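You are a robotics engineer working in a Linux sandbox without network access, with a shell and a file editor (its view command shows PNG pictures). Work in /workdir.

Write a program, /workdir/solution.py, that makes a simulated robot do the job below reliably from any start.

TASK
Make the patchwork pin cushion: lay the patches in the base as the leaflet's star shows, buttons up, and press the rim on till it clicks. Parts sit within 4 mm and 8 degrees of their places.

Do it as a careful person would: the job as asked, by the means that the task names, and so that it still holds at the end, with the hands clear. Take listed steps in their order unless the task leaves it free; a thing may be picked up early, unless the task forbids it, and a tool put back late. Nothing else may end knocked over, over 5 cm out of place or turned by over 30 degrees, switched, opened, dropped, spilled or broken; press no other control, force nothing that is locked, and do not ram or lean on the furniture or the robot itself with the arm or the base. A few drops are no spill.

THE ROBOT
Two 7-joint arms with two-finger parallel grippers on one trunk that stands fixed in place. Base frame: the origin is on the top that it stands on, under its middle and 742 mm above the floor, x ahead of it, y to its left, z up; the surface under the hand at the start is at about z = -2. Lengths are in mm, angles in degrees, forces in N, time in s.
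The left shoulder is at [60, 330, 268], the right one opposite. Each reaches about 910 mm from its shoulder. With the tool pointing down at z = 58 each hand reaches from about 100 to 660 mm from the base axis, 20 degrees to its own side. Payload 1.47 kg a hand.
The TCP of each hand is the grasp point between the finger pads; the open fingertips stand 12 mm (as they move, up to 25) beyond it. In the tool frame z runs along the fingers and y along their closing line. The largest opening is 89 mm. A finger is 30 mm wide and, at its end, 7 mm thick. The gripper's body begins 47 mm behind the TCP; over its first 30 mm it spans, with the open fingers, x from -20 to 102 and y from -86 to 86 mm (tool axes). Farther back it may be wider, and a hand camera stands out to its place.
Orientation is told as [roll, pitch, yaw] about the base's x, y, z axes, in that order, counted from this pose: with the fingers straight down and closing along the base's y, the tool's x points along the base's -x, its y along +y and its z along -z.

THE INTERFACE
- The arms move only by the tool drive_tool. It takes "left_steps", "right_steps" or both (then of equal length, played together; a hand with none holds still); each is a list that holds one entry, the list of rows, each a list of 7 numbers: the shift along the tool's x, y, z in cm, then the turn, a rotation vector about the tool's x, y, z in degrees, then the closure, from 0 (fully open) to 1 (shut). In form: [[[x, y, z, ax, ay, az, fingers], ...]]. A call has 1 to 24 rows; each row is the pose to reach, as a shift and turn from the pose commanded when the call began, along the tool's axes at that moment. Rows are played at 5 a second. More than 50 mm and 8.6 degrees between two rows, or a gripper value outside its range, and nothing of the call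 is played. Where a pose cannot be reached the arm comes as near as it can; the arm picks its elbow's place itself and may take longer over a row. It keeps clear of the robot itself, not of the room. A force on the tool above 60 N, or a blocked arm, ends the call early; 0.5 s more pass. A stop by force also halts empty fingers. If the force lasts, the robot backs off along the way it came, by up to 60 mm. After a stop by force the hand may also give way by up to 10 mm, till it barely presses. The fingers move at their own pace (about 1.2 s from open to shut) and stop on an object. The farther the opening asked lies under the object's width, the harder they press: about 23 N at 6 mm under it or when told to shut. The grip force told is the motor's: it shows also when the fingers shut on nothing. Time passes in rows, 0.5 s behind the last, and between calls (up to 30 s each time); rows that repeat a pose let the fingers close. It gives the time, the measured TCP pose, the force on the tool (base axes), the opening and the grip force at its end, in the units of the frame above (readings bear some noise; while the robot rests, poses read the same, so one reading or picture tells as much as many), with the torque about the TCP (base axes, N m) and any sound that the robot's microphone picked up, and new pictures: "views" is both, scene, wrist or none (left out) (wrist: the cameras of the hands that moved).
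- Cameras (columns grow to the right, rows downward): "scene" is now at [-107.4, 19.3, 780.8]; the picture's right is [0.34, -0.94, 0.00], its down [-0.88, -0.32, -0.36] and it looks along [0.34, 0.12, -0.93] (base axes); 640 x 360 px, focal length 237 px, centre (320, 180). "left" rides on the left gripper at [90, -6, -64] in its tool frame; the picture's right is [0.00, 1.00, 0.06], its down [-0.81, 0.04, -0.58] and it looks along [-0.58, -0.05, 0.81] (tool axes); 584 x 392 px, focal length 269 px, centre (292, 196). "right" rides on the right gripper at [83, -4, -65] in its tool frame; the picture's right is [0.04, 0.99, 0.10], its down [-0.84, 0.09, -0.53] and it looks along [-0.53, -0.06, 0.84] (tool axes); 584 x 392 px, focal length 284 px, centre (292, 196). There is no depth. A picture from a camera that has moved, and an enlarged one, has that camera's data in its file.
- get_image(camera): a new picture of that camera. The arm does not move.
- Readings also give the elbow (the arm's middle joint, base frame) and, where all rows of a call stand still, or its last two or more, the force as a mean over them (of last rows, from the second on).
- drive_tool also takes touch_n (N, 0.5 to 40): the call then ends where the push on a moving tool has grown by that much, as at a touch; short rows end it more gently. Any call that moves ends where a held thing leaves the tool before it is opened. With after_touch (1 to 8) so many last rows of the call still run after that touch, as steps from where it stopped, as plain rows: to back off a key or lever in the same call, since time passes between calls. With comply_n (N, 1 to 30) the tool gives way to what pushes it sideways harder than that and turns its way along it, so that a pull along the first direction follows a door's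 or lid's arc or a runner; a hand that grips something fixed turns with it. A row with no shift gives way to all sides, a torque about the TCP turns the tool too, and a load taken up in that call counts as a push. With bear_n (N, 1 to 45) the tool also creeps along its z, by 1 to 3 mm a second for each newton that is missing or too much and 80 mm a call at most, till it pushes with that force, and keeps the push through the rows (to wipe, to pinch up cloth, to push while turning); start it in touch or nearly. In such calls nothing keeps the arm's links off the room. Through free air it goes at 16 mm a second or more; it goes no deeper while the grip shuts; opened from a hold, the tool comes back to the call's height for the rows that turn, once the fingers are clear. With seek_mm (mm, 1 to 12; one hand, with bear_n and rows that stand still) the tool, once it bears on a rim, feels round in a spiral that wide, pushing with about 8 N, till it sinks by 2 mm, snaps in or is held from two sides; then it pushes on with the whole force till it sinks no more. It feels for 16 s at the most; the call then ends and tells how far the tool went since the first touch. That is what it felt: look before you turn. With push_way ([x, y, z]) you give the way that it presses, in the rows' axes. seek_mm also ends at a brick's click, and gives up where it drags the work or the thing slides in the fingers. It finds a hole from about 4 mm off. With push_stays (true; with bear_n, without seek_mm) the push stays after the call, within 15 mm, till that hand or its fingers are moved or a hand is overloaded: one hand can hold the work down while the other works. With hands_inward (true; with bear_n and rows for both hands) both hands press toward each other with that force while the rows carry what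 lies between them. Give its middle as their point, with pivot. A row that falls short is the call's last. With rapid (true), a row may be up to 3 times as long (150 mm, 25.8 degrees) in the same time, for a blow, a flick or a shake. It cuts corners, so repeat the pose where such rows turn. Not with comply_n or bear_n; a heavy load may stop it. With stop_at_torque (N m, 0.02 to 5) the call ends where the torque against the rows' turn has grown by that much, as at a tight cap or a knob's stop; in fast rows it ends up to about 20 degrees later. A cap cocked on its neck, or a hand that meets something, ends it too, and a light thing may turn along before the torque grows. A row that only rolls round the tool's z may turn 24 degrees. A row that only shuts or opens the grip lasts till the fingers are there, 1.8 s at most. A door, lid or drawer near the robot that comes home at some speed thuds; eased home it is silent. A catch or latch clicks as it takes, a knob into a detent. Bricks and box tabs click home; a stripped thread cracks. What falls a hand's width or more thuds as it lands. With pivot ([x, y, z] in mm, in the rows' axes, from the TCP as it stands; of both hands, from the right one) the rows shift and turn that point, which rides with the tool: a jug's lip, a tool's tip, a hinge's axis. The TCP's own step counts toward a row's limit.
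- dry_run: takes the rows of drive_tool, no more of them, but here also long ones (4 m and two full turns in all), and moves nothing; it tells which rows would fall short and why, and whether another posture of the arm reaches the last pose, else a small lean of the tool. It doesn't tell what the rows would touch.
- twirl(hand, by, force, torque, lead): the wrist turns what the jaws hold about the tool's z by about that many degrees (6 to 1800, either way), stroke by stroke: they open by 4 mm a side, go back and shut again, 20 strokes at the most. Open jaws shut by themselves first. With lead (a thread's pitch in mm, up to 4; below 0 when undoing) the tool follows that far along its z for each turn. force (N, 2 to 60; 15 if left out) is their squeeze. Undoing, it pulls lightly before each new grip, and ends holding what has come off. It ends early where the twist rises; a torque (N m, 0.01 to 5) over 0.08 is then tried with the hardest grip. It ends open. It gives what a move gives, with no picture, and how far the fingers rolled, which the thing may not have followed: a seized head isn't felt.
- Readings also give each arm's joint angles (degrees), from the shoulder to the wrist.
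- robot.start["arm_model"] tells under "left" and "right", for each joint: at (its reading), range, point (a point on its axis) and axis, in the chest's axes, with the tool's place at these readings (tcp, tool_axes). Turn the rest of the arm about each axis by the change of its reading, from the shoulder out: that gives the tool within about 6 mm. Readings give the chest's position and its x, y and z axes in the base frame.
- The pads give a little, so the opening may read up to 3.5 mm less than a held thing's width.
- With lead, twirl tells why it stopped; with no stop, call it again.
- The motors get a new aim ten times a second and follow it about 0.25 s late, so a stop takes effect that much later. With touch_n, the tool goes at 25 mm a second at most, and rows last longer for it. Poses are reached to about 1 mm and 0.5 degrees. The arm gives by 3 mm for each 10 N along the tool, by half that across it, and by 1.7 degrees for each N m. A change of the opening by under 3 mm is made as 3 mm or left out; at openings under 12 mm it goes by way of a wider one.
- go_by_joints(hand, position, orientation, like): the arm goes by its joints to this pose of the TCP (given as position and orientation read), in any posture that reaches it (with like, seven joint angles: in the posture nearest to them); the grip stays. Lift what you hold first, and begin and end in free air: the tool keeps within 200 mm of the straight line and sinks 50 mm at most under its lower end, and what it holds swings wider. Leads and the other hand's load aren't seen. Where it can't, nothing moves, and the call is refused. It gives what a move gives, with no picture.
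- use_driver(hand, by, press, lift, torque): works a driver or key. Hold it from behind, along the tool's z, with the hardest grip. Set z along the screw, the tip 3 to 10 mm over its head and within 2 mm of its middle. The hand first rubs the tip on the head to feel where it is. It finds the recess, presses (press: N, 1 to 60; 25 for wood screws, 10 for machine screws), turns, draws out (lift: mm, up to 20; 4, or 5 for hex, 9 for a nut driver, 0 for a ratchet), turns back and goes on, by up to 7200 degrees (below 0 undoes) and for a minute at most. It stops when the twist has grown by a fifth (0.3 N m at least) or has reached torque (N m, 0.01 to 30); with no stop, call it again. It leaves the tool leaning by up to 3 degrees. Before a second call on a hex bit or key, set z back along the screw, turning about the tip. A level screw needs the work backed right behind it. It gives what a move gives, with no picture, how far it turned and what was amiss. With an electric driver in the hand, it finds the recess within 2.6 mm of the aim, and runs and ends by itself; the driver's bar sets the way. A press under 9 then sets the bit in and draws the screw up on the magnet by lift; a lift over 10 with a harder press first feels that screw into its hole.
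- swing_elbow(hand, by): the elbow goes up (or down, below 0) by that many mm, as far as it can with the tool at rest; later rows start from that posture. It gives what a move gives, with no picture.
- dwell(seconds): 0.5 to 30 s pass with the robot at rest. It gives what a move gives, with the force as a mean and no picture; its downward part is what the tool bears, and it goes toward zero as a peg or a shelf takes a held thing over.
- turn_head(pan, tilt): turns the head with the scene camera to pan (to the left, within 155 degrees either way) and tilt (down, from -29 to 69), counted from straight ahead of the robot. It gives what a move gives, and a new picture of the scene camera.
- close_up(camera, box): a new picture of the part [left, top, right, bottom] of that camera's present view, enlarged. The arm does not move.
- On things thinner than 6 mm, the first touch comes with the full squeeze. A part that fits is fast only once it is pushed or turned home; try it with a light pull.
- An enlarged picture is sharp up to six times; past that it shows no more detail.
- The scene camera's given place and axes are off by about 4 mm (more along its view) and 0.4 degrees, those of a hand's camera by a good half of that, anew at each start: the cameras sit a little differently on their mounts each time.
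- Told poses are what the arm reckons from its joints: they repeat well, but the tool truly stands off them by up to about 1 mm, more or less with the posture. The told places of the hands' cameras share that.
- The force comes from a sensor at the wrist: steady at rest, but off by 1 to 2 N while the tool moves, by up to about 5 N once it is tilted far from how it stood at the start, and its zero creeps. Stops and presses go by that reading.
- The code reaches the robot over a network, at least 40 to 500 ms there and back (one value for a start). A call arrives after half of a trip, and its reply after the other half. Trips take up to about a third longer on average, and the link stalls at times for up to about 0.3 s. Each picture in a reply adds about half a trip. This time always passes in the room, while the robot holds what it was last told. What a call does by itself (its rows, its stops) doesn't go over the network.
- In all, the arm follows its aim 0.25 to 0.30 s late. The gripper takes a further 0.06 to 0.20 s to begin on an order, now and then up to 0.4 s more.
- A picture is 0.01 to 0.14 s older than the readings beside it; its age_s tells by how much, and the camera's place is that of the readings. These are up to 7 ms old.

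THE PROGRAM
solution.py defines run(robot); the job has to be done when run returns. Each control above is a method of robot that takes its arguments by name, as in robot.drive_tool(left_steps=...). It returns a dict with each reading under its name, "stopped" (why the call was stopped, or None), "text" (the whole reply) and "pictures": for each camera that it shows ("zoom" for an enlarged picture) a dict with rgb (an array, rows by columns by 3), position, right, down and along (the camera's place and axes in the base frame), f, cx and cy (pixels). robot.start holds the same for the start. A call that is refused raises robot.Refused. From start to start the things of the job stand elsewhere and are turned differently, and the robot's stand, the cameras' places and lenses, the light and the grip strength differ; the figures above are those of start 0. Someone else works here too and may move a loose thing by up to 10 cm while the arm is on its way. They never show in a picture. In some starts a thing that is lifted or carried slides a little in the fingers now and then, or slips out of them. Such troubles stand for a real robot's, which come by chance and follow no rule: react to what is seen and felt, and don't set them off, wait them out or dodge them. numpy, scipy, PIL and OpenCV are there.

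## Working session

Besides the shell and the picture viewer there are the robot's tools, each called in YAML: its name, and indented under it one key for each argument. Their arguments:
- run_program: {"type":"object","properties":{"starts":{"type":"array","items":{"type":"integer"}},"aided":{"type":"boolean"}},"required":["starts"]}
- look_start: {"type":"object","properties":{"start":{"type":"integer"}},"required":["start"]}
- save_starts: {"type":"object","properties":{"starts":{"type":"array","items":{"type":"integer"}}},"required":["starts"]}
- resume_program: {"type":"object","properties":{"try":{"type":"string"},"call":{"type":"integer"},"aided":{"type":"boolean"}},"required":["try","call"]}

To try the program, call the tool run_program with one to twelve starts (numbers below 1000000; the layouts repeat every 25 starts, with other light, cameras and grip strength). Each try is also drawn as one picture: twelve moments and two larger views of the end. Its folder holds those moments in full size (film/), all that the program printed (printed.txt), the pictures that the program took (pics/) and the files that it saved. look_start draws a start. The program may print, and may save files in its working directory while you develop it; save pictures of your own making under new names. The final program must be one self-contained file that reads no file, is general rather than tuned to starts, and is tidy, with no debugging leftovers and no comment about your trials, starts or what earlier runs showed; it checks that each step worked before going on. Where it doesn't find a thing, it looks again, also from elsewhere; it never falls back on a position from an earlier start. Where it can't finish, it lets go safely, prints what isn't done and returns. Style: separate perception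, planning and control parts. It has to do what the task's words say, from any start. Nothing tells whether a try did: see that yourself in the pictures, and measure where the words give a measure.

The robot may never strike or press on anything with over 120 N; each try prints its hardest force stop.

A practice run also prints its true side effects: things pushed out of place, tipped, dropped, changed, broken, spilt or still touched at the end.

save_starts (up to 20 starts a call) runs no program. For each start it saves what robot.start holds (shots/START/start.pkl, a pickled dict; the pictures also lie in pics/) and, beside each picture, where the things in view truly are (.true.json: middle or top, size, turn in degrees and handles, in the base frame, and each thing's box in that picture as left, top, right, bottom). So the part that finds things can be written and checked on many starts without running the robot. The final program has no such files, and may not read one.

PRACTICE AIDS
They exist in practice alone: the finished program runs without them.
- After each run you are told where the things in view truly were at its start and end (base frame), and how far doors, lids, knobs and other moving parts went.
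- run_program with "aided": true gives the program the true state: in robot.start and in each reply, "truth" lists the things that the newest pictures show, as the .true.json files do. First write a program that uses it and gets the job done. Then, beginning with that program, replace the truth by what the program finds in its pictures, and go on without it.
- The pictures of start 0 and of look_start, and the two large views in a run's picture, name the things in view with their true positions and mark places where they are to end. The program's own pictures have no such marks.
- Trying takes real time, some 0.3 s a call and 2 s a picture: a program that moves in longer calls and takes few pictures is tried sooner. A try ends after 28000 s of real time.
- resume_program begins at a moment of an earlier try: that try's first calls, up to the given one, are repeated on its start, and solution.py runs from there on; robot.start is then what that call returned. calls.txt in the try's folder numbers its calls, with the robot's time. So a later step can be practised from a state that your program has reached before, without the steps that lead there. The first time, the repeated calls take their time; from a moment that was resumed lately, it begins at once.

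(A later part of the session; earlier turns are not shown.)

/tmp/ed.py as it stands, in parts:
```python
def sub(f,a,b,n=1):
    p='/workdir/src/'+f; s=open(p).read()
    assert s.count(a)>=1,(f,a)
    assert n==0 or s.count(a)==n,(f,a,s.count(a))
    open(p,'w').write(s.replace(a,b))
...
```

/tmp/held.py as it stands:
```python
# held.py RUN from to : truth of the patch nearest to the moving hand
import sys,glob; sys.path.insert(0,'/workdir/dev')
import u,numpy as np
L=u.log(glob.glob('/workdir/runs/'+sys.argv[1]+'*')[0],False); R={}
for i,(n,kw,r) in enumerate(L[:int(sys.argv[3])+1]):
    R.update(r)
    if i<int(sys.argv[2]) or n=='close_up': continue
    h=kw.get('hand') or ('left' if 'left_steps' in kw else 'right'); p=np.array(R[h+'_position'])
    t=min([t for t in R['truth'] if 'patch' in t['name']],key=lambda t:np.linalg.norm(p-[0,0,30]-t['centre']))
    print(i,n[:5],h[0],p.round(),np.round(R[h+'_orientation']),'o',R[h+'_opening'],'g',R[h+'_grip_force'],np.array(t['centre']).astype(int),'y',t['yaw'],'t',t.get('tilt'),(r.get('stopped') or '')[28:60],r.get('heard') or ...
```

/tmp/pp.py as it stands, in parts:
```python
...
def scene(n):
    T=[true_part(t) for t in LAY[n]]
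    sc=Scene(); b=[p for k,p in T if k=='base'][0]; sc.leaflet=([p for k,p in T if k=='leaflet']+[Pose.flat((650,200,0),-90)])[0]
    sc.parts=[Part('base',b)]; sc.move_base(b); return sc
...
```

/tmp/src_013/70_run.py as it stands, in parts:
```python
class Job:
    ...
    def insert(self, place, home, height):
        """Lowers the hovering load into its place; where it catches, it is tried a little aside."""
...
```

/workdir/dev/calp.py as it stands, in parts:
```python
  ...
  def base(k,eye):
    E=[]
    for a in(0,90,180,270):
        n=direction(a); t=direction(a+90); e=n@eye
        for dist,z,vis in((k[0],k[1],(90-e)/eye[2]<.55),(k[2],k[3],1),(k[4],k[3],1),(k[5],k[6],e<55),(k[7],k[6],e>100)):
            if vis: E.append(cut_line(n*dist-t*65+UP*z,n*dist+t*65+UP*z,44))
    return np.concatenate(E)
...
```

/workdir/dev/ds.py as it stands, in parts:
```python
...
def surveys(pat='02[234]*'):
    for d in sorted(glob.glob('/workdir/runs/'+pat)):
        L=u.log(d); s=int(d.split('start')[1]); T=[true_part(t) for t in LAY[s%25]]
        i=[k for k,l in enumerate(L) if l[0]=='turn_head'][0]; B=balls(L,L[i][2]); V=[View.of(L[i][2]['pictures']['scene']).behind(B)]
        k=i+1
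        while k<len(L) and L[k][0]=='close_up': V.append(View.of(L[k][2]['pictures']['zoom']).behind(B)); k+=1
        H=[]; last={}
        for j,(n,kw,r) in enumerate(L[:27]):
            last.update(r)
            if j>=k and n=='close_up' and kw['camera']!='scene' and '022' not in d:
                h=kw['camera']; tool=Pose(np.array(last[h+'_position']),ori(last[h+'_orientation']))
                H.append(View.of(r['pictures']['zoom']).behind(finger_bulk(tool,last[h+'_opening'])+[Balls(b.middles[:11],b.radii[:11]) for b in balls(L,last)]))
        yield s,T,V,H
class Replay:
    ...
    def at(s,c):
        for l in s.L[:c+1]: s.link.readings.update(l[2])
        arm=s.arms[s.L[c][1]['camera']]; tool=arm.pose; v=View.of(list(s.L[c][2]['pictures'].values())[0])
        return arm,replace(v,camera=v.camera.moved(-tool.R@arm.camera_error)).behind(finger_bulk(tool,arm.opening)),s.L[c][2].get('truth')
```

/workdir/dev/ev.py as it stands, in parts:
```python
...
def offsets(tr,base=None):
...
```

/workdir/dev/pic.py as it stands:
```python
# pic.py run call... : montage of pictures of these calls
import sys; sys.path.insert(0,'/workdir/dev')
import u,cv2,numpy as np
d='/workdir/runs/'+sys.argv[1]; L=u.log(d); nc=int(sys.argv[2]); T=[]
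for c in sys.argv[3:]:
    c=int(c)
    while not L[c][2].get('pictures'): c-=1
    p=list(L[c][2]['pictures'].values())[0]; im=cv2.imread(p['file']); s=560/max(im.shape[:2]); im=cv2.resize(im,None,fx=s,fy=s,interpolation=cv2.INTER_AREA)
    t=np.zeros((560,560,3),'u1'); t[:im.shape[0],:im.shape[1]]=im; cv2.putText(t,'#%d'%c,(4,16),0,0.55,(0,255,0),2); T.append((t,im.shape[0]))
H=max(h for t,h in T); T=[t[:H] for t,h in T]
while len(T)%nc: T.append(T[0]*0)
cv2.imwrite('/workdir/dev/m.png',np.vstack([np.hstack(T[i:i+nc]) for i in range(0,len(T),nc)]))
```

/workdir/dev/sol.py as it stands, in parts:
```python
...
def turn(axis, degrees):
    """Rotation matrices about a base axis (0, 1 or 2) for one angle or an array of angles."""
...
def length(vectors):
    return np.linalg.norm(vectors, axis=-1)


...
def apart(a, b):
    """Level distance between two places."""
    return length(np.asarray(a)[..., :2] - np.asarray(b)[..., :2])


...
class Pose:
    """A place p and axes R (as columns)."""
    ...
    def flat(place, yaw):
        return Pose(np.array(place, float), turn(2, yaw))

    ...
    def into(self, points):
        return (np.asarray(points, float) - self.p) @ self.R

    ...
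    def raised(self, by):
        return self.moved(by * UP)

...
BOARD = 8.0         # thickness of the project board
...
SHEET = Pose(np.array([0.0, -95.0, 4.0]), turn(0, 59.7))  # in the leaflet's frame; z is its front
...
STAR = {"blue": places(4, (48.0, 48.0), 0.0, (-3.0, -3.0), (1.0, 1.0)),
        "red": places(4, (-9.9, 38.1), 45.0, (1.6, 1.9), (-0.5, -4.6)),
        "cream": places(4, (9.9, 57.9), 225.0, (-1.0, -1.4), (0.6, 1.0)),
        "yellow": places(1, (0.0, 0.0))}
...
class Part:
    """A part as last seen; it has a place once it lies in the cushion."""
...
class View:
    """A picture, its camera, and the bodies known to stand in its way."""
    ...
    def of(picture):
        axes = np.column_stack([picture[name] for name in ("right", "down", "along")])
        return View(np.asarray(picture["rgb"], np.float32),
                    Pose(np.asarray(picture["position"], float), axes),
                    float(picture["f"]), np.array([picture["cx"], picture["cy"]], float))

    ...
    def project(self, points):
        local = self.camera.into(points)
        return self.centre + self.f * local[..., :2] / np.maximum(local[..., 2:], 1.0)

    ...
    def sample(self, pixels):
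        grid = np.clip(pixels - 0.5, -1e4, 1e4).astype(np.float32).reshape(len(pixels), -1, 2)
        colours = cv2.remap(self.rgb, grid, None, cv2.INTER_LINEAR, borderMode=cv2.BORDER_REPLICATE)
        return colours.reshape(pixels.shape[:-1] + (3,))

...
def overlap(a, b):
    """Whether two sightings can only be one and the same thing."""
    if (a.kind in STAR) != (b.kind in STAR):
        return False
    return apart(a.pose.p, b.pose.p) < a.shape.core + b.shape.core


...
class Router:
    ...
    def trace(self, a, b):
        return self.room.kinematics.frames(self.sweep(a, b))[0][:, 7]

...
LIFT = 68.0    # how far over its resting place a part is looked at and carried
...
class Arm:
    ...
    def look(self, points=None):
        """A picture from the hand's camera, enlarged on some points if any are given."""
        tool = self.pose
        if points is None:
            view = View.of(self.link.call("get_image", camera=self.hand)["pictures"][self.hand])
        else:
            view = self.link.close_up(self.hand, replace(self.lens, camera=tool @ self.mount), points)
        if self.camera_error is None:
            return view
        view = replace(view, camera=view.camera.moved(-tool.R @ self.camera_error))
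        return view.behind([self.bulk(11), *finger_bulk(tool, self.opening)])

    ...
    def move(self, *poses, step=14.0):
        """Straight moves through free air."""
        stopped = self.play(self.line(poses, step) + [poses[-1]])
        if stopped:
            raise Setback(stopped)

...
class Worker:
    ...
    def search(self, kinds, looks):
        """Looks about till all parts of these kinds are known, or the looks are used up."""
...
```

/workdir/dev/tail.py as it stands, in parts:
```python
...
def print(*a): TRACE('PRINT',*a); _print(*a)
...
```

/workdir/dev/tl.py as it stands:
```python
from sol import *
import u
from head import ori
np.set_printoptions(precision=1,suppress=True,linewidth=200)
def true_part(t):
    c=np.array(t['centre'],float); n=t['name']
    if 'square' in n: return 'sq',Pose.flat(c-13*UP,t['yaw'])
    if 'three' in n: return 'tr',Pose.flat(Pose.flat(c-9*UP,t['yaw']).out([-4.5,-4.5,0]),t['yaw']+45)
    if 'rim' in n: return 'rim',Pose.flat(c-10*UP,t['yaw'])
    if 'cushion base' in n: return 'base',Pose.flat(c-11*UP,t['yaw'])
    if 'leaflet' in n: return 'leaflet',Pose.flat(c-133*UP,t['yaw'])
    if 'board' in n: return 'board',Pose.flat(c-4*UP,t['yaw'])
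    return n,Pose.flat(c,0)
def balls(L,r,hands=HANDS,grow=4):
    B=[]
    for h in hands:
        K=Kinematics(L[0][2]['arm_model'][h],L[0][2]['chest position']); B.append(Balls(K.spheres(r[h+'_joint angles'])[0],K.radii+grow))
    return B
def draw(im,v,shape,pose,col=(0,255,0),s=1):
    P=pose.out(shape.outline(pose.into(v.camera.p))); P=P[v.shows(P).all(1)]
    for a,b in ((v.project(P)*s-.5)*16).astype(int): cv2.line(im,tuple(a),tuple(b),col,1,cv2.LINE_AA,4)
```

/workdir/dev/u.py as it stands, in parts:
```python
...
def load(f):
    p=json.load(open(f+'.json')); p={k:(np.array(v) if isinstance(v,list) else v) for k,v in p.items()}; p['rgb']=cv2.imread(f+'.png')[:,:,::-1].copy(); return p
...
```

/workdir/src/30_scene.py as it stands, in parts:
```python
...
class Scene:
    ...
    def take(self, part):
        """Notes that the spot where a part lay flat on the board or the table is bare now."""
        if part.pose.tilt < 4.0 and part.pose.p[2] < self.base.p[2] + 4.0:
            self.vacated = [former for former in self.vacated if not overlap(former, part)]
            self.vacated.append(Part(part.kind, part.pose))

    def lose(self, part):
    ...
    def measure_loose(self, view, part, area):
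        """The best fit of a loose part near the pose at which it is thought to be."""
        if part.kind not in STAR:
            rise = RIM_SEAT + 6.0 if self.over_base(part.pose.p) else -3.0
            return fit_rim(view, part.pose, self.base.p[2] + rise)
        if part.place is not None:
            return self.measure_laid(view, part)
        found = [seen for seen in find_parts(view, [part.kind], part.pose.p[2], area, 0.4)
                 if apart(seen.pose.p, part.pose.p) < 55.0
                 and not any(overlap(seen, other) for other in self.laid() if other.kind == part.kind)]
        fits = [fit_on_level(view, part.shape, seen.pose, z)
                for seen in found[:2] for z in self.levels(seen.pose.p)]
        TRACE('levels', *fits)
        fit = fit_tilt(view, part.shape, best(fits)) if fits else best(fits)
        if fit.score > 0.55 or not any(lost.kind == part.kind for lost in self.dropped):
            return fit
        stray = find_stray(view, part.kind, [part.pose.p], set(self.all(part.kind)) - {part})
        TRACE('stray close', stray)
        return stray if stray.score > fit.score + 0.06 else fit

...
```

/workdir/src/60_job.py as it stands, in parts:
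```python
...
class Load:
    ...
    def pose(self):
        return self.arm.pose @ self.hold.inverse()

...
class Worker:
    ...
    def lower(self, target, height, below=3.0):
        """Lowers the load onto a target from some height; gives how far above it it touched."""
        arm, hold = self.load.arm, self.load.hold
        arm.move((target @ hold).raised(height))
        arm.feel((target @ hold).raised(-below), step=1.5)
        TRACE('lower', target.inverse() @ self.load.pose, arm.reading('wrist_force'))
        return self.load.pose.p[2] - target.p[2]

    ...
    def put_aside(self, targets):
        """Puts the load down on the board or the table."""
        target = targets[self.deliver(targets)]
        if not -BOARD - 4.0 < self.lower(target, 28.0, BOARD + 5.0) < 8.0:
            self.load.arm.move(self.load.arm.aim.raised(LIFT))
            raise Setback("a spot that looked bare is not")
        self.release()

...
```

```bash
cd /workdir && for s in 115 116 117 119; do echo == $s; awk '/DROP/{n=1} n&&!/ base | laid |levels|plainly/{print} /lower/{n=0}' runs/041_start$s/trace.txt | sed 's/ v1.00//g; s/^\(#[0-9]*\) [0-9]*s/\1/' | grep -v "slipped\|STOP\|look_out\|otherwise" | cut -c1-130; done | head -120
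```

```text
== 115
#78 DROP blue <-51.1 -40.1 63.9 y90.0 t0.1>
#86 inspect blue <483.1 -317.4 -0.2 y11.6 t0.0> fit<480.1 -316.6 16.8 y10.0 t10.7> s0.61
#88 stray close fit<479.5 -317.2 16.3 y11.1 t14.8> s0.67
#88 inspect blue <480.1 -316.6 16.8 y10.0 t10.7> fit<479.5 -317.2 16.3 y11.1 t14.8> s0.67
#90 pick touch True 1.2 30.0
#92 gripped 13.3 17.0 <479.4 -317.3 16.4 y11.1 t14.8>
#97 lower <0.2 0.4 -0.7 y0.1 t0.1> [0.  0.3 0.4]
#157 DROP red <-12.9 35.8 39.9 y45.0 t0.1>
#171 inspect red <504.8 -235.4 0.3 y53.5 t0.0> fit<503.0 -234.1 16.7 y53.8 t8.1> s0.60 v0.98
#173 inspect red <503.0 -234.1 16.7 y53.8 t8.1> fit<500.2 -233.0 12.5 y53.5 t9.7> s0.60
#175 pick touch True -2.8 15.0
#178 pick touch True 0.1 15.0
#180 gripped 12.3 1.0 <499.1 -232.3 9.7 y53.0 t9.7>
#185 lower <-0.1 -0.2 -1.1 y-0.2 t0.2> [-0.1  0.3  0.2]
#242 DROP red <-29.4 -15.0 57.2 y135.0 t0.1>
#256 inspect red <502.5 -284.3 -0.2 y149.8 t0.0> fit<498.6 -289.7 17.5 y149.2 t10.8> s0.58
#258 inspect red <498.6 -289.7 17.5 y149.2 t10.8> fit<498.5 -291.4 16.2 y149.5 t12.0> s0.57
#260 pick touch True 6.4 15.0
#263 pick touch True -1.5 15.0
#265 gripped 12.0 0.2 <499.3 -287.4 22.7 y150.1 t12.0>
#270 lower <-0.3 0.1 1.6 y-0.3 t0.2> [ 0.3 -0.1 -0.1]
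#328 DROP cream <-59.1 16.4 38.9 y-45.0 t0.1>
#338 stray close fit<458.9 -262.0 23.3 y-33.6 t2.6> s0.72
#338 inspect cream <459.5 -264.6 0.5 y-32.0 t0.0> fit<458.9 -262.0 23.3 y-33.6 t2.6> s0.72
#340 stray close fit<458.9 -261.8 22.5 y-33.6 t2.6> s0.67
#340 inspect cream <458.9 -262.0 23.3 y-33.6 t2.6> fit<458.9 -261.8 22.5 y-33.6 t2.6> s0.67
#342 pick touch True 1.0 15.0
#344 gripped 11.6 0.4 <459.0 -261.6 22.5 y-33.6 t2.6>
#349 lower <0.1 0.1 -2.7 y0.2 t0.2> [ 0.3 -0.8  0.2]
== 116
#30 DROP blue <-32.4 42.8 40.7 y-90.0 t0.2>
#39 inspect blue <531.3 5.7 0.8 y84.2 t0.0> fit<532.0 5.5 12.8 y-5.4 t0.0> s0.69
#41 pick touch True 0.6 0.0
#43 gripped 13.4 16.8 <531.7 5.2 12.8 y84.6 t0.0>
#48 lower <-0.1 -0.2 0.1 y-0.1 t0.1> [-0.1  0.1 -0.3]
#212 DROP red <-48.8 -9.5 62.8 y135.0 t0.1>
#221 inspect red <584.3 -8.7 1.8 y-141.5 t0.0> fit<587.3 -11.7 9.7 y-141.1 t6.3> s0.60
#223 pick touch True 5.2 15.0
#226 pick touch True -2.7 15.0
#228 PRINT Setback: the fingers did not come down on a red patch as they should
#230 inspect red <586.9 -11.4 12.3 y-140.9 t6.3> fit<581.9 -9.3 13.8 y-140.4 t0.0> s0.69
#232 pick touch True -0.4 0.0
#234 gripped 10.2 2.5 <581.9 -9.7 13.8 y-140.4 t0.0>
#239 lower <-0.1 0.5 0.6 y0.2 t0.0> [-0.2  0.  -0.3]
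#273 DROP cream <8.2 56.3 62.1 y-135.1 t0.1>
#282 inspect cream <519.5 46.9 2.0 y-50.8 t0.0> fit<521.8 49.9 14.8 y-49.0 t6.9> s0.69
#284 pick touch True 0.8 42.0
#286 gripped 12.5 0.4 <521.4 49.6 14.7 y-49.0 t6.9>
#291 lower <-0.9 -0.4 -0.9 y-0.2 t0.2> [-0.4  0.5 -0.2]
#401 DROP yellow <-7.9 -5.7 62.2 y-90.0 t0.1>
#409 stray close fit<581.3 24.1 28.5 y86.5 t25.6> s0.71 v0.98
#409 inspect yellow <579.6 28.7 2.5 y-1.6 t0.0> fit<581.3 24.1 28.5 y86.5 t25.6> s0.71 v0.98
#411 stray close fit<581.4 23.6 28.1 y87.0 t26.9> s0.72
#411 inspect yellow <581.3 24.1 28.5 y-9.4 t25.6> fit<581.4 23.6 28.1 y87.0 t26.9> s0.72
#413 pick touch True -1.3 0.0
#415 gripped 11.5 11.1 <581.9 23.9 28.1 y-9.4 t26.9>
#420 lower <0.5 -0.4 12.0 y-0.0 t0.1> [-0.1  0.   0.2]
== 117
#50 DROP blue <-45.1 49.7 50.5 y-90.1 t0.2>
#59 inspect blue <182.7 72.2 -3.0 y-0.6 t0.0> fit<183.1 72.1 9.0 y-1.1 t0.0> s0.67
#61 pick touch True 0.0 15.0
#63 gripped 13.5 20.6 <183.0 72.2 9.0 y-1.1 t0.0>
#68 lower <-0.3 -0.4 0.4 y-0.0 t0.2> [ 0.5 -0.3  0.5]
#224 DROP red <-15.7 43.7 51.6 y45.1 t0.1>
#238 inspect red <188.1 109.3 -2.9 y129.9 t0.0> fit<185.1 101.1 15.0 y128.2 t17.5> s0.62 v0.98
#240 inspect red <185.1 101.1 15.0 y128.2 t17.5> fit<183.2 98.9 12.1 y128.6 t13.0> s0.59
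#242 pick touch True 7.1 15.0
#245 pick touch True 0.3 15.0
#247 gripped 11.5 0.3 <187.0 103.3 19.2 y128.7 t13.0>
#252 lower <-0.8 -0.4 0.8 y-0.2 t0.2> [-0.3 -0.2  0. ]
#293 DROP cream <51.8 -11.4 66.1 y135.1 t0.2>
#302 stray close fit<251.3 168.1 17.5 y-138.2 t21.2> s0.73
#302 inspect cream <246.5 168.8 -2.7 y-138.0 t0.0> fit<251.3 168.1 17.5 y-138.2 t21.2> s0.73
#304 inspect cream <251.3 168.1 17.5 y-138.2 t21.2> fit<250.9 168.7 16.1 y-135.0 t10.3> s0.59
#306 pick touch True 3.2 15.0
#309 pick touch True 0.3 15.0
#311 gripped 12.0 0.5 <248.9 168.4 19.3 y-134.7 t10.3>
#316 lower <0.4 -0.5 0.3 y0.0 t0.1> [ 0.  -0.3  0.3]
#423 DROP cream <10.0 57.5 49.4 y-135.2 t0.2>
#438 inspect cream <176.1 128.5 -3.0 y-48.9 t0.0> fit<175.9 130.1 9.0 y-49.3 t0.0> s0.61
#440 pick touch True 2.0 0.0
#442 gripped 12.0 0.0 <176.1 129.9 9.0 y-49.3 t0.0>
#447 lower <0.5 0.8 -0.7 y-0.1 t0.3> [-0.2 -0.2  0.1]
== 119
#57 DROP blue <-46.7 61.5 38.1 y-89.9 t0.2>
#66 stray close fit<263.4 -104.2 25.8 y13.7 t23.7> s0.63 v0.95
#66 inspect blue <266.5 -108.5 4.9 y13.9 t0.0> fit<263.4 -104.2 25.8 y13.7 t23.7> s0.63 v0.95
#68 inspect blue <263.4 -104.2 25.8 y13.7 t23.7> fit<264.7 -102.9 24.5 y13.7 t19.4> s0.61
#70 pick touch True 0.6 0.0
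#72 gripped 13.5 18.6 <264.3 -102.6 24.6 y13.7 t19.4>
#77 lower <0.2 0.4 0.1 y0.1 t0.2> [-0.1 -0.2  0.9]
#116 DROP blue <55.0 -41.0 41.1 y-89.8 t0.1>
#125 stray close fit<390.5 -178.4 23.4 y11.2 t16.4> s0.60
#125 inspect blue <389.4 -177.7 5.9 y11.1 t0.0> fit<390.5 -178.4 23.4 y11.2 t16.4> s0.60
#131 stray close fit<391.7 -177.9 24.0 y10.7 t18.1> s0.66
#131 inspect blue <390.5 -178.4 23.4 y11.2 t16.4> fit<391.7 -177.9 24.0 y10.7 t18.1> s0.66
#133 pick touch True 0.4 0.0
#135 gripped 13.3 16.6 <391.6 -177.9 24.0 y10.7 t18.1>
#140 lower <-0.1 -0.7 -0.5 y-0.3 t0.2> [ 0.1 -0.1  1.1]
#311 DROP cream <71.1 -7.8 43.9 y134.9 t0.1>
#321 stray close fit<401.7 -143.0 25.5 y154.7 t27.9> s0.66
#321 inspect cream <395.8 -145.4 5.5 y152.5 t0.0> fit<401.7 -143.0 25.5 y154.7 t27.9> s0.66
#323 stray close fit<398.8 -142.5 29.3 y153.6 t25.2> s0.67
#323 inspect cream <401.7 -143.0 25.5 y154.7 t27.9> fit<398.8 -142.5 29.3 y153.6 t25.2> s0.67
#325 pick touch True 0.3 0.0
#327 gripped 12.0 1.0 <398.5 -142.6 29.2 y153.6 t25.2>
#332 lower <-0.5 0.0 -0.6 y-0.2 t0.2> [-0.1  0.   0.6]
#396 DROP cream <-9.5 -60.6 51.7 y44.8 t0.1>
#410 inspect cream <331.6 -212.2 5.6 y63.7 t0.0> fit<332.3 -214.9 24.8 y63.2 t18.0> s0.70
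#412 inspect cream <332.3 -214.9 24.8 y63.2 t18.0> fit<332.5 -214.8 26.4 y63.0 t18.4> s0.72
#414 pick touch True -0.1 0.0
#416 gripped 12.0 1.3 <332.6 -214.8 26.4 y63.0 t18.4>
#421 lower <-0.3 0.2 0.4 y-0.0 t0.2> [-0.3  0.3  0.4]
```

```bash
cd /workdir && python3 /tmp/held.py 041_start116 409 422; python3 dev/pic.py 041_start116 2 409 411
```

```text
410 go_by l [553.  61. 126.] [ -7.  25. 112.] o 22.7 g 0.1 [532  86  27] y 85.0 t 0  
412 drive l [565.  46.  82.] [ -6.  26. 112.] o 22.7 g 0.1 [579  26  33] y 81.0 t 27  
413 drive l [572.  36.  62.] [ -6.  26. 112.] o 22.7 g 0.1 [579  24  32] y 81.0 t 23 ): the force on the tool changed 
414 drive l [571.  39.  63.] [ -6.  26. 112.] o 22.7 g 0.0 [581  24  30] y 83.0 t 20  
415 drive l [571.  39.  64.] [ -6.  26. 112.] o 11.5 g 11.1 [578  22  30] y 84.0 t 20  
416 drive l [570.  38.  77.] [ -6.  26. 112.] o 11.5 g 11.4 [577  22  43] y 84.0 t 20  
417 drive l [552.  64. 124.] [ -6.  26. 112.] o 11.5 g 11.3 [560  47  90] y 84.0 t 20  
418 go_by l [418. -15. 102.] [-0. -0. 75.] o 11.5 g 11.3 [415 -16  65] y 48.0 t 16  
419 drive l [417. -15.  72.] [-0. -0. 74.] o 11.5 g 11.3 [414 -16  35] y 48.0 t 16  
420 drive l [418. -15.  56.] [-0. -0. 74.] o 11.2 g 10.7 [415 -16  20] y 48.0 t 16 ): the force on the tool changed 
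421 drive l [418. -15. 124.] [-0. -0. 74.] o 11.2 g 11.7 [414 -16  87] y 48.0 t 16  
422 drive l [418. -15. 124.] [-0. -0. 74.] o 11.2 g 11.3 [414 -16  87] y 48.0 t 16  
```

View /workdir/dev/m.png

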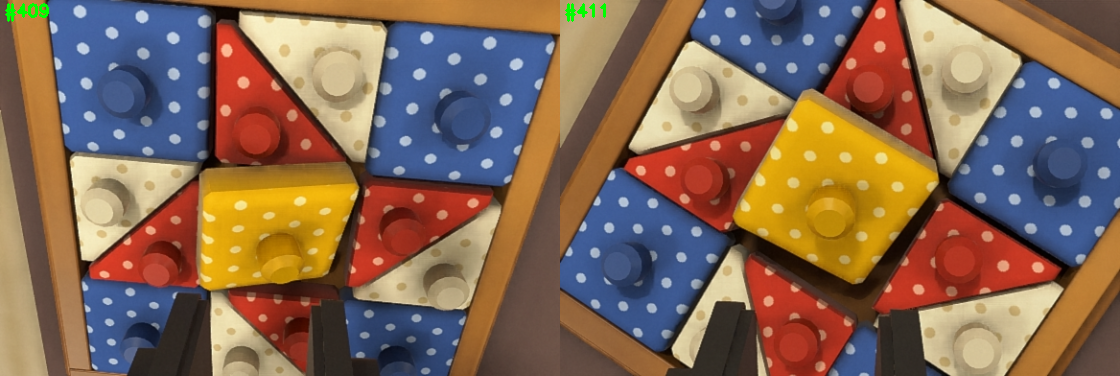

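```bash
cd /workdir && python3 - <<'E'
import sys; sys.path.insert(0,'dev')
from ed import *
sub('60_job.py','''        if not -BOARD - 4.0 < self.lower(target, 28.0, BOARD + 5.0) < 8.0:
            self.load.arm.move(self.load.arm.aim.raised(LIFT))
''','''        if self.lower(target, 34.0, BOARD + 5.0) > 18.0:
            self.scene.forget_spot(target.p)
''')
sub('30_scene.py','''            self.vacated = [former for former in self.vacated if not overlap(former, part)]
            self.vacated.append(Part(part.kind, part.pose))
''','''            self.forget_spot(part.pose.p)
            self.vacated.append(Part(part.kind, part.pose))

    def forget_spot(self, place):
        self.vacated = [former for former in self.vacated if apart(former.pose.p, place) > 30.0]
''')
sub('30_scene.py','if fit.score > 0.55 or not any(lost','if fit.score > 0.65 or not any(lost')
E
grep -n "def take" -A8 src/30_scene.py | tail -12; grep -n "def resting_poses" -A12 src/30_scene.py
```

```text
76-                if fit.score * np.sqrt(fit.seen) > 0.5:
77-                    self.parts.append(Part(lost.kind, fit.pose, LIKELY))
--
94:    def take(self, part):
95-        """Notes that the spot where a part lay flat on the board or the table is bare now."""
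96-        if part.pose.tilt < 4.0 and part.pose.p[2] < self.base.p[2] + 4.0:
97-            self.forget_spot(part.pose.p)
98-            self.vacated.append(Part(part.kind, part.pose))
99-
100-    def forget_spot(self, place):
101-        self.vacated = [former for former in self.vacated if apart(former.pose.p, place) > 30.0]
102-
183:    def resting_poses(self, part):
184-        """Poses on bare spots, where a part can be put down for a new grip."""
185-        others = [other for other in self.parts if other.place is None and other is not part]
186-        if part.kind not in STAR:
187-            return [former.pose for former in self.vacated if former.kind == part.kind][-1:]
188-        spots = [former.pose for former in self.vacated if former.kind in STAR
189-                 and all(apart(former.pose.p, other.pose.p) > other.shape.radius + 38.0 for other in others)]
190-        return [spot.spun(yaw) for spot in spots for yaw in np.arange(0.0, 360.0, 45.0)]
```

```bash
cd /workdir && for d in runs/039* runs/04[01]*; do echo $d $(grep -c shove $d/trace.txt) $(grep " press [0-9]" $d/trace.txt | awk '{print $4,$NF}') $(grep HEARD $d/trace.txt | cut -d' ' -f1,4-); done
```

```text
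runs/039_start100 2 15.0 True #375 snap
runs/039_start101 2 15.0 True #353 snap
runs/039_start102 2 15.0 True #433 snap
runs/039_start103 0
runs/039_start104 0
runs/039_start106 2 15.0 True #384 snap
runs/039_start108 2 15.0 True #407 snap
runs/039_start109 2 15.0 True #366 snap
runs/039_start110 2 15.0 True #399 snap
runs/039_start111 2 15.0 True #410 snap
runs/039_start118 2 15.0 True #369 snap
runs/039_start124 0
runs/040_start103 2 15.0 True #365 snap
runs/040_start104 2 15.0 True #400 snap
runs/040_start105 2 15.0 True #365 snap
runs/040_start107 2 15.0 True #352 snap
runs/040_start112 2 15.0 True #356 snap
runs/040_start113 2 15.0 True #424 snap
runs/040_start114 2 15.0 True #363 snap
runs/040_start124 2 15.0 True #488 snap
runs/041_start115 2 15.0 True #514 snap
runs/041_start116 0
runs/041_start117 2 15.0 True #547 snap
runs/041_start119 2 15.0 True #524 snap
```

View /workdir/runs/040_start124/film.png

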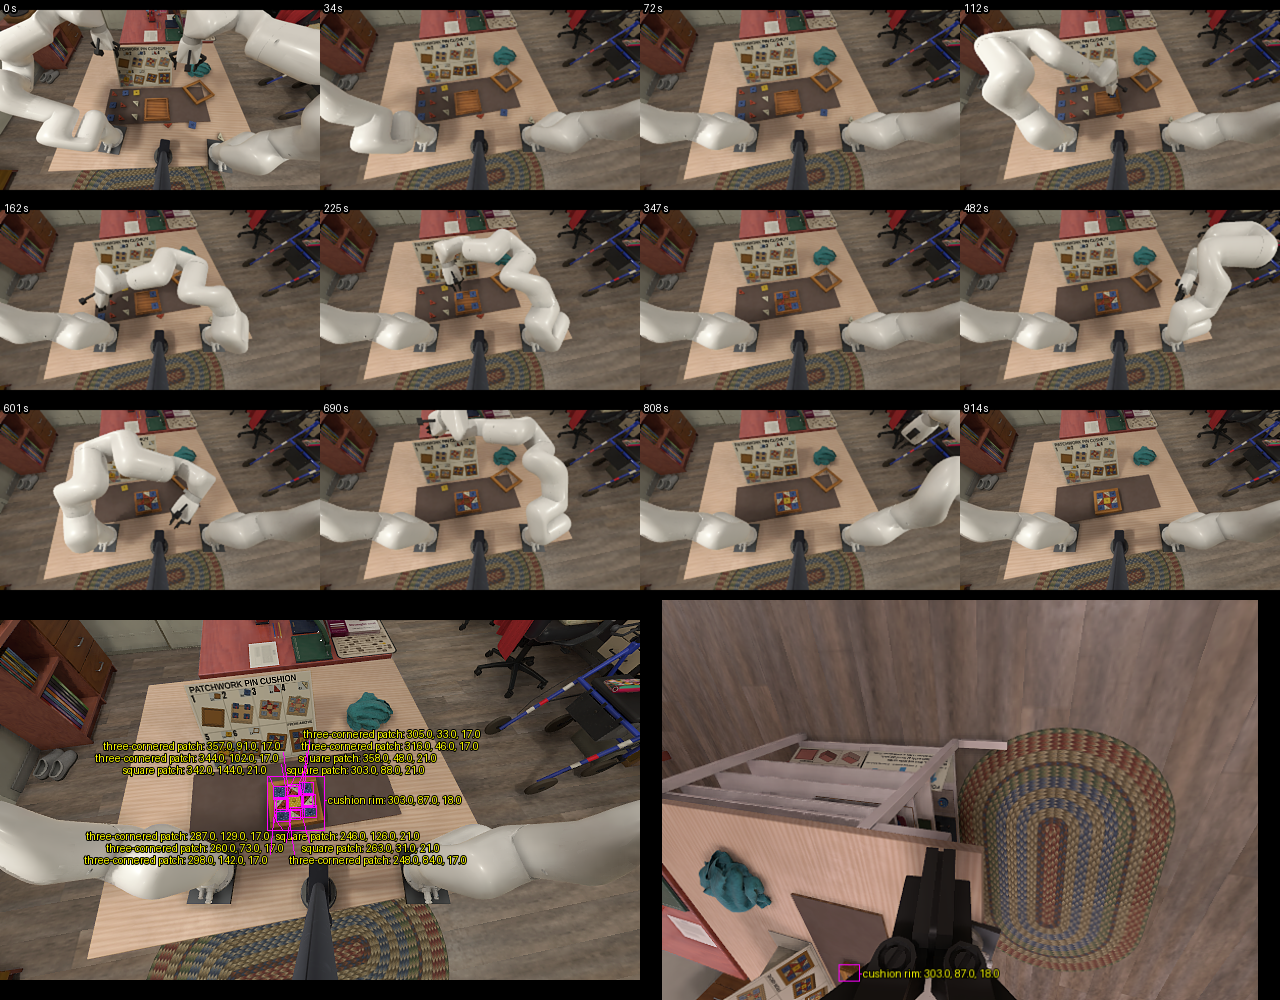

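```bash
cd /workdir && cat > /tmp/lf.py <<'E'
import sys,glob; sys.path.insert(0,'/workdir/dev')
from ds import *
out=[]
for d in sorted(glob.glob('/workdir/runs/039*')+glob.glob('/workdir/runs/04[01]*')):
    L=u.log(d)
    i=[k for k,l in enumerate(L) if l[0]=='turn_head'][0]
    v=View.of(L[i+1][2]['pictures']['zoom'])
    s=int(d.split('start')[1]); T=[p for k,p in map(true_part,L[i][2]['truth']) if k=='leaflet']
    if not T: continue
    P=T[0]@SHEET
    if P.into(v.camera.p)[2]<300: continue
    x,y=np.meshgrid(np.arange(-210,210,.9),np.arange(300,0,-.9))
    im=v.sample(v.project(P.out(np.stack([x,y,0*x],-1)))).astype(np.uint8).copy()
    cv2.putText(im,str(s),(3,14),0,.5,(0,200,0),2); out.append(im)
print(len(out)); out=out[:9]
cv2.imwrite('/workdir/dev/m.png',np.vstack([np.hstack(out[i:i+3]) for i in (0,3,6)])[...,::-1])
E
python3 /tmp/lf.py
```

```text
0Traceback (most recent call last):
  File "/tmp/lf.py", line 16, in <module>
    cv2.imwrite('/workdir/dev/m.png',np.vstack([np.hstack(out[i:i+3]) for i in (0,3,6)])[...,::-1])
                                                ~~~~~~~~~^^^^^^^^^^^^
    return _nx.concatenate(arrs, 1, dtype=dtype, casting=casting)
           ~~~~~~~~~~~~~~~^^^^^^^^^^^^^^^^^^^^^^^^^^^^^^^^^^^^^^^
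ValueError: need at least one array to concatenate
```

View /workdir/dev/m.png

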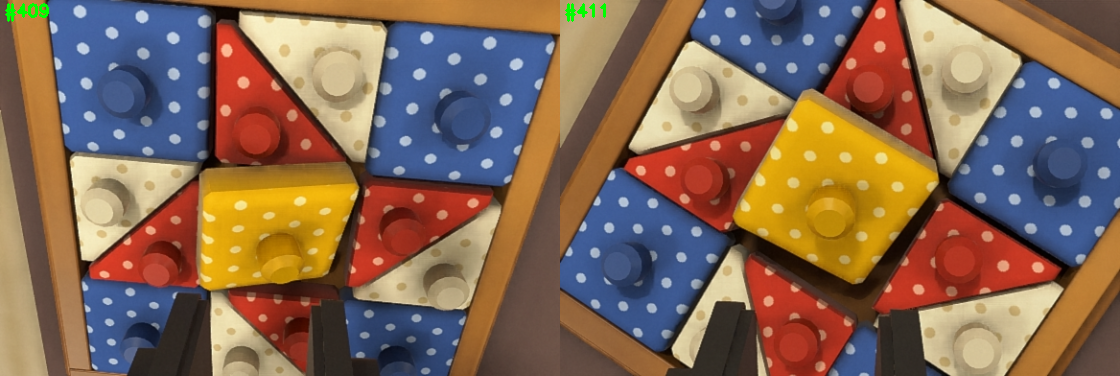

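```bash
cd /workdir && cat > /tmp/lf.py <<'E'
import sys,glob,re; sys.path.insert(0,'/workdir/dev')
from ds import *
out=[]
for d in sorted(glob.glob('/workdir/runs/039*')+glob.glob('/workdir/runs/04[01]*')):
    m=re.search(r'survey <(\S+) (\S+) (\S+) y(\S+) ',open(d+'/trace.txt').read()); a=list(map(float,m.groups()))
    P=Pose.flat(a[:3],a[3])@SHEET
    if P.into([-107,0,780])[2]<500: continue
    L=u.log(d)
    i=[k for k,l in enumerate(L) if l[0]=='turn_head'][0]
    v=View.of(L[i+1][2]['pictures']['zoom'])
    x,y=np.meshgrid(np.arange(-210,210,.9),np.arange(300,0,-.9))
    im=v.sample(v.project(P.out(np.stack([x,y,0*x],-1)))).astype(np.uint8).copy()
    cv2.putText(im,d[-3:],(3,14),0,.5,(0,200,0),2); out.append(im)
    if len(out)==8: break
R=Replay('040_start124'); c=max(i for i,l in enumerate(R.L) if l[0]=='get_image'); arm,v,tr=R.at(c)
x,y=np.meshgrid(np.linspace(-140,140,467),np.linspace(100,-100,334))
out.append(v.sample(v.project(Pose.flat((303,87,22),-80).out(np.stack([x,y,0*x],-1)))).astype(np.uint8))
cv2.imwrite('/workdir/dev/m.png',np.vstack([np.hstack(out[i:i+3]) for i in (0,3,6)])[...,::-1])
E
python3 /tmp/lf.py
```

```text
(no output)
```

View /workdir/dev/m.png

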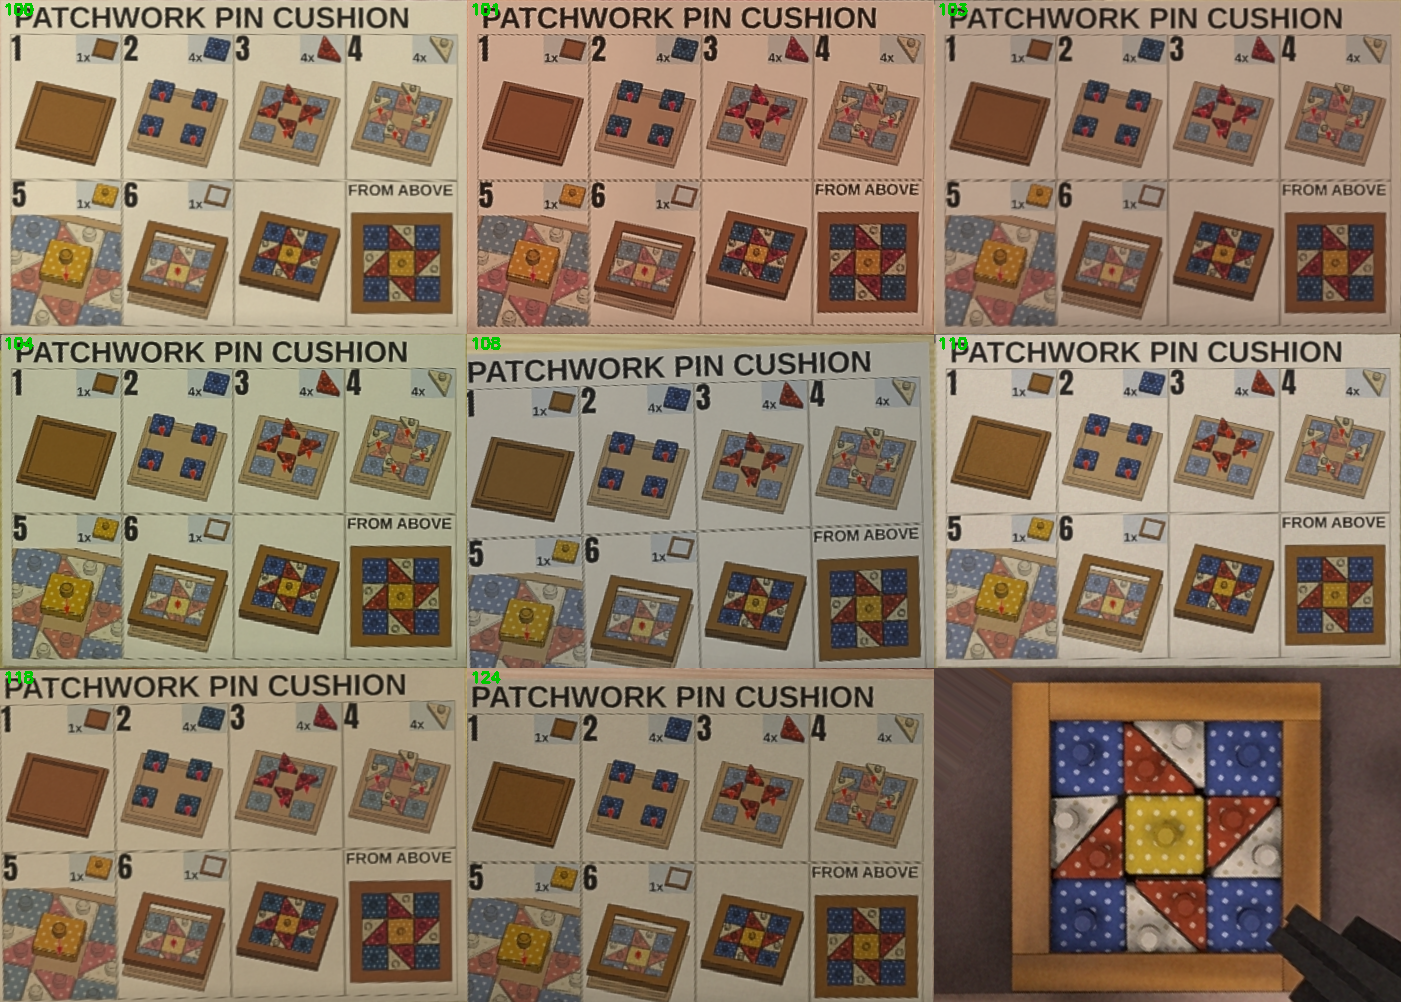

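```bash
cd /workdir && cat > /tmp/fc.py <<'E'
import sys,glob,re; sys.path.insert(0,'/workdir/dev')
from ev import *
E={k:[] for k in STAR}; M={k:[] for k in STAR}; T={k:[] for k in STAR}; D={k:[] for k in STAR}
for d in sorted(sum((glob.glob('/workdir/runs/'+a+'*') for a in sys.argv[1:]),[])):
    S=open(d+'/trace.txt').read()
    if 'is made' not in S: continue
    ls=[l for l in S.split('\n') if ' laid ' in l]; ls=ls[-13:]; c=int(ls[0].split()[0][1:])
    if len({l.split()[0] for l in ls})>1: print(d,'mixed'); continue
    L=u.log(d,False); tr=next(L[i][2]['truth'] for i in range(c,c+9) if sum('patch' in t['name'] for t in L[i][2].get('truth') or [])==13 and any('cushion base' in t['name'] for t in L[i][2]['truth'])) if 0 else None
    for i in range(len(L)-1,0,-1):
        tr=L[i][2].get('truth'); o=tr and sum('patch' in t['name'] for t in tr)>=13 and offsets(tr)
        if o: break
    P=[true_part(t) for t in tr]; base=([p for k,p in P if k=='base'] or [p for k,p in P if k=='rim'])[0]
    mm=[]
    for l in ls:
        k=l.split()[3]; a=re.findall(r'<(\S+) (\S+) (\S+) y(\S+) ',l); p=np.array(a[0],float); r=np.array(a[1],float)
        j=int(np.argmin([apart(base.out(pl.home.p),p) for pl in STAR[k]]))
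        m=turn(2,STAR[k][0].home.yaw)@r[:3]; M[k].append([*m[:2],r[3]]); T[k].append([*o[k][j][:2],o[k][j][3]]); mm.append((round(float(length(m)),1),round(float(np.hypot(*o[k][j][:2])),1),k[0]))
    print(d[14:],sorted(mm)[-3:],sorted(mm,key=lambda x:x[1])[-1])
for k in STAR:
    m,t=np.array(M[k]),np.array(T[k]); print(k,'meas',m.mean(0),m.std(0),'true',t.mean(0),t.std(0),'err',(m-t).std(0))
E
python3 /tmp/fc.py 039 040 041
```

```text
039_start100 [(2.2, 0.6, 'r'), (2.5, 0.6, 'r'), (2.5, 1.3, 'r')] (2.0, 2.5, 'c')
039_start101 [(2.1, 1.6, 'r'), (2.2, 2.6, 'r'), (2.8, 2.0, 'r')] (2.2, 2.6, 'r')
039_start102 [(1.9, 2.6, 'c'), (2.0, 1.6, 'r'), (2.4, 2.0, 'r')] (1.6, 2.8, 'c')
039_start106 [(1.7, 1.1, 'r'), (1.7, 2.9, 'c'), (2.8, 1.6, 'r')] (1.7, 2.9, 'c')
039_start108 [(1.7, 2.5, 'r'), (1.8, 1.8, 'c'), (2.6, 1.4, 'r')] (1.6, 3.7, 'r')
039_start109 [(1.7, 3.4, 'c'), (1.8, 1.5, 'b'), (2.8, 2.2, 'r')] (1.7, 3.4, 'c')
039_start110 [(1.7, 1.8, 'c'), (2.1, 2.4, 'r'), (3.2, 1.4, 'r')] (1.6, 2.7, 'r')
039_start111 [(2.2, 2.2, 'r'), (2.3, 3.0, 'r'), (3.7, 0.8, 'r')] (2.3, 3.0, 'r')
039_start118 [(1.7, 1.7, 'b'), (1.9, 1.1, 'r'), (1.9, 3.2, 'r')] (1.9, 3.2, 'r')
040_start103 [(1.8, 1.8, 'b'), (1.8, 2.3, 'r'), (2.6, 1.5, 'r')] (1.2, 2.3, 'r')
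040_start104 [(1.9, 1.8, 'c'), (1.9, 2.3, 'r'), (2.7, 0.3, 'r')] (0.9, 2.3, 'r')
040_start105 [(1.6, 1.4, 'b'), (2.6, 2.1, 'r'), (2.9, 3.3, 'r')] (2.9, 3.3, 'r')
040_start107 [(1.8, 2.1, 'c'), (2.0, 2.1, 'r'), (2.0, 2.9, 'r')] (2.0, 2.9, 'r')
040_start112 [(2.1, 1.5, 'r'), (2.1, 1.5, 'r'), (2.7, 1.1, 'r')] (1.5, 2.5, 'c')
040_start113 [(1.8, 1.3, 'b'), (2.2, 1.1, 'r'), (2.5, 1.5, 'r')] (1.5, 2.6, 'c')
040_start114 [(1.7, 1.5, 'r'), (2.0, 1.8, 'b'), (2.2, 2.5, 'c')] (2.2, 2.5, 'c')
040_start124 [(1.8, 2.0, 'c'), (2.8, 0.3, 'r'), (3.0, 2.4, 'r')] (1.5, 3.4, 'r')
041_start115 [(2.0, 2.4, 'c'), (2.5, 2.8, 'r'), (3.0, 1.3, 'r')] (2.5, 2.8, 'r')
041_start117 [(2.0, 2.2, 'r'), (2.0, 3.0, 'c'), (2.5, 1.4, 'r')] (2.0, 3.0, 'c')
041_start119 [(1.6, 1.8, 'r'), (1.7, 1.7, 'r'), (1.8, 0.8, 'b')] (1.3, 2.5, 'c')
blue meas [ 0.8  0.9 -0.1] [0.5 0.4 1.7] true [ 0.6  0.8 -0. ] [0.6 0.6 0.5] err [0.6 0.5 1.6]
red meas [-0.3  1.2  0.2] [0.9 1.1 1.1] true [-1.3  0.6  0.3] [0.9 0.8 0.4] err [0.6 0.9 1.2]
cream meas [ 0.9  0.5 -0.3] [0.7 0.5 0.9] true [1.2 0.8 0.1] [0.9 0.7 0.8] err [0.5 0.5 0.8]
yellow meas [-0.  -0.1  0. ] [0.5 0.5 0.5] true [ 0.1 -0.2  0.1] [0.6 0.6 0.6] err [0.8 0.7 0.4]
```

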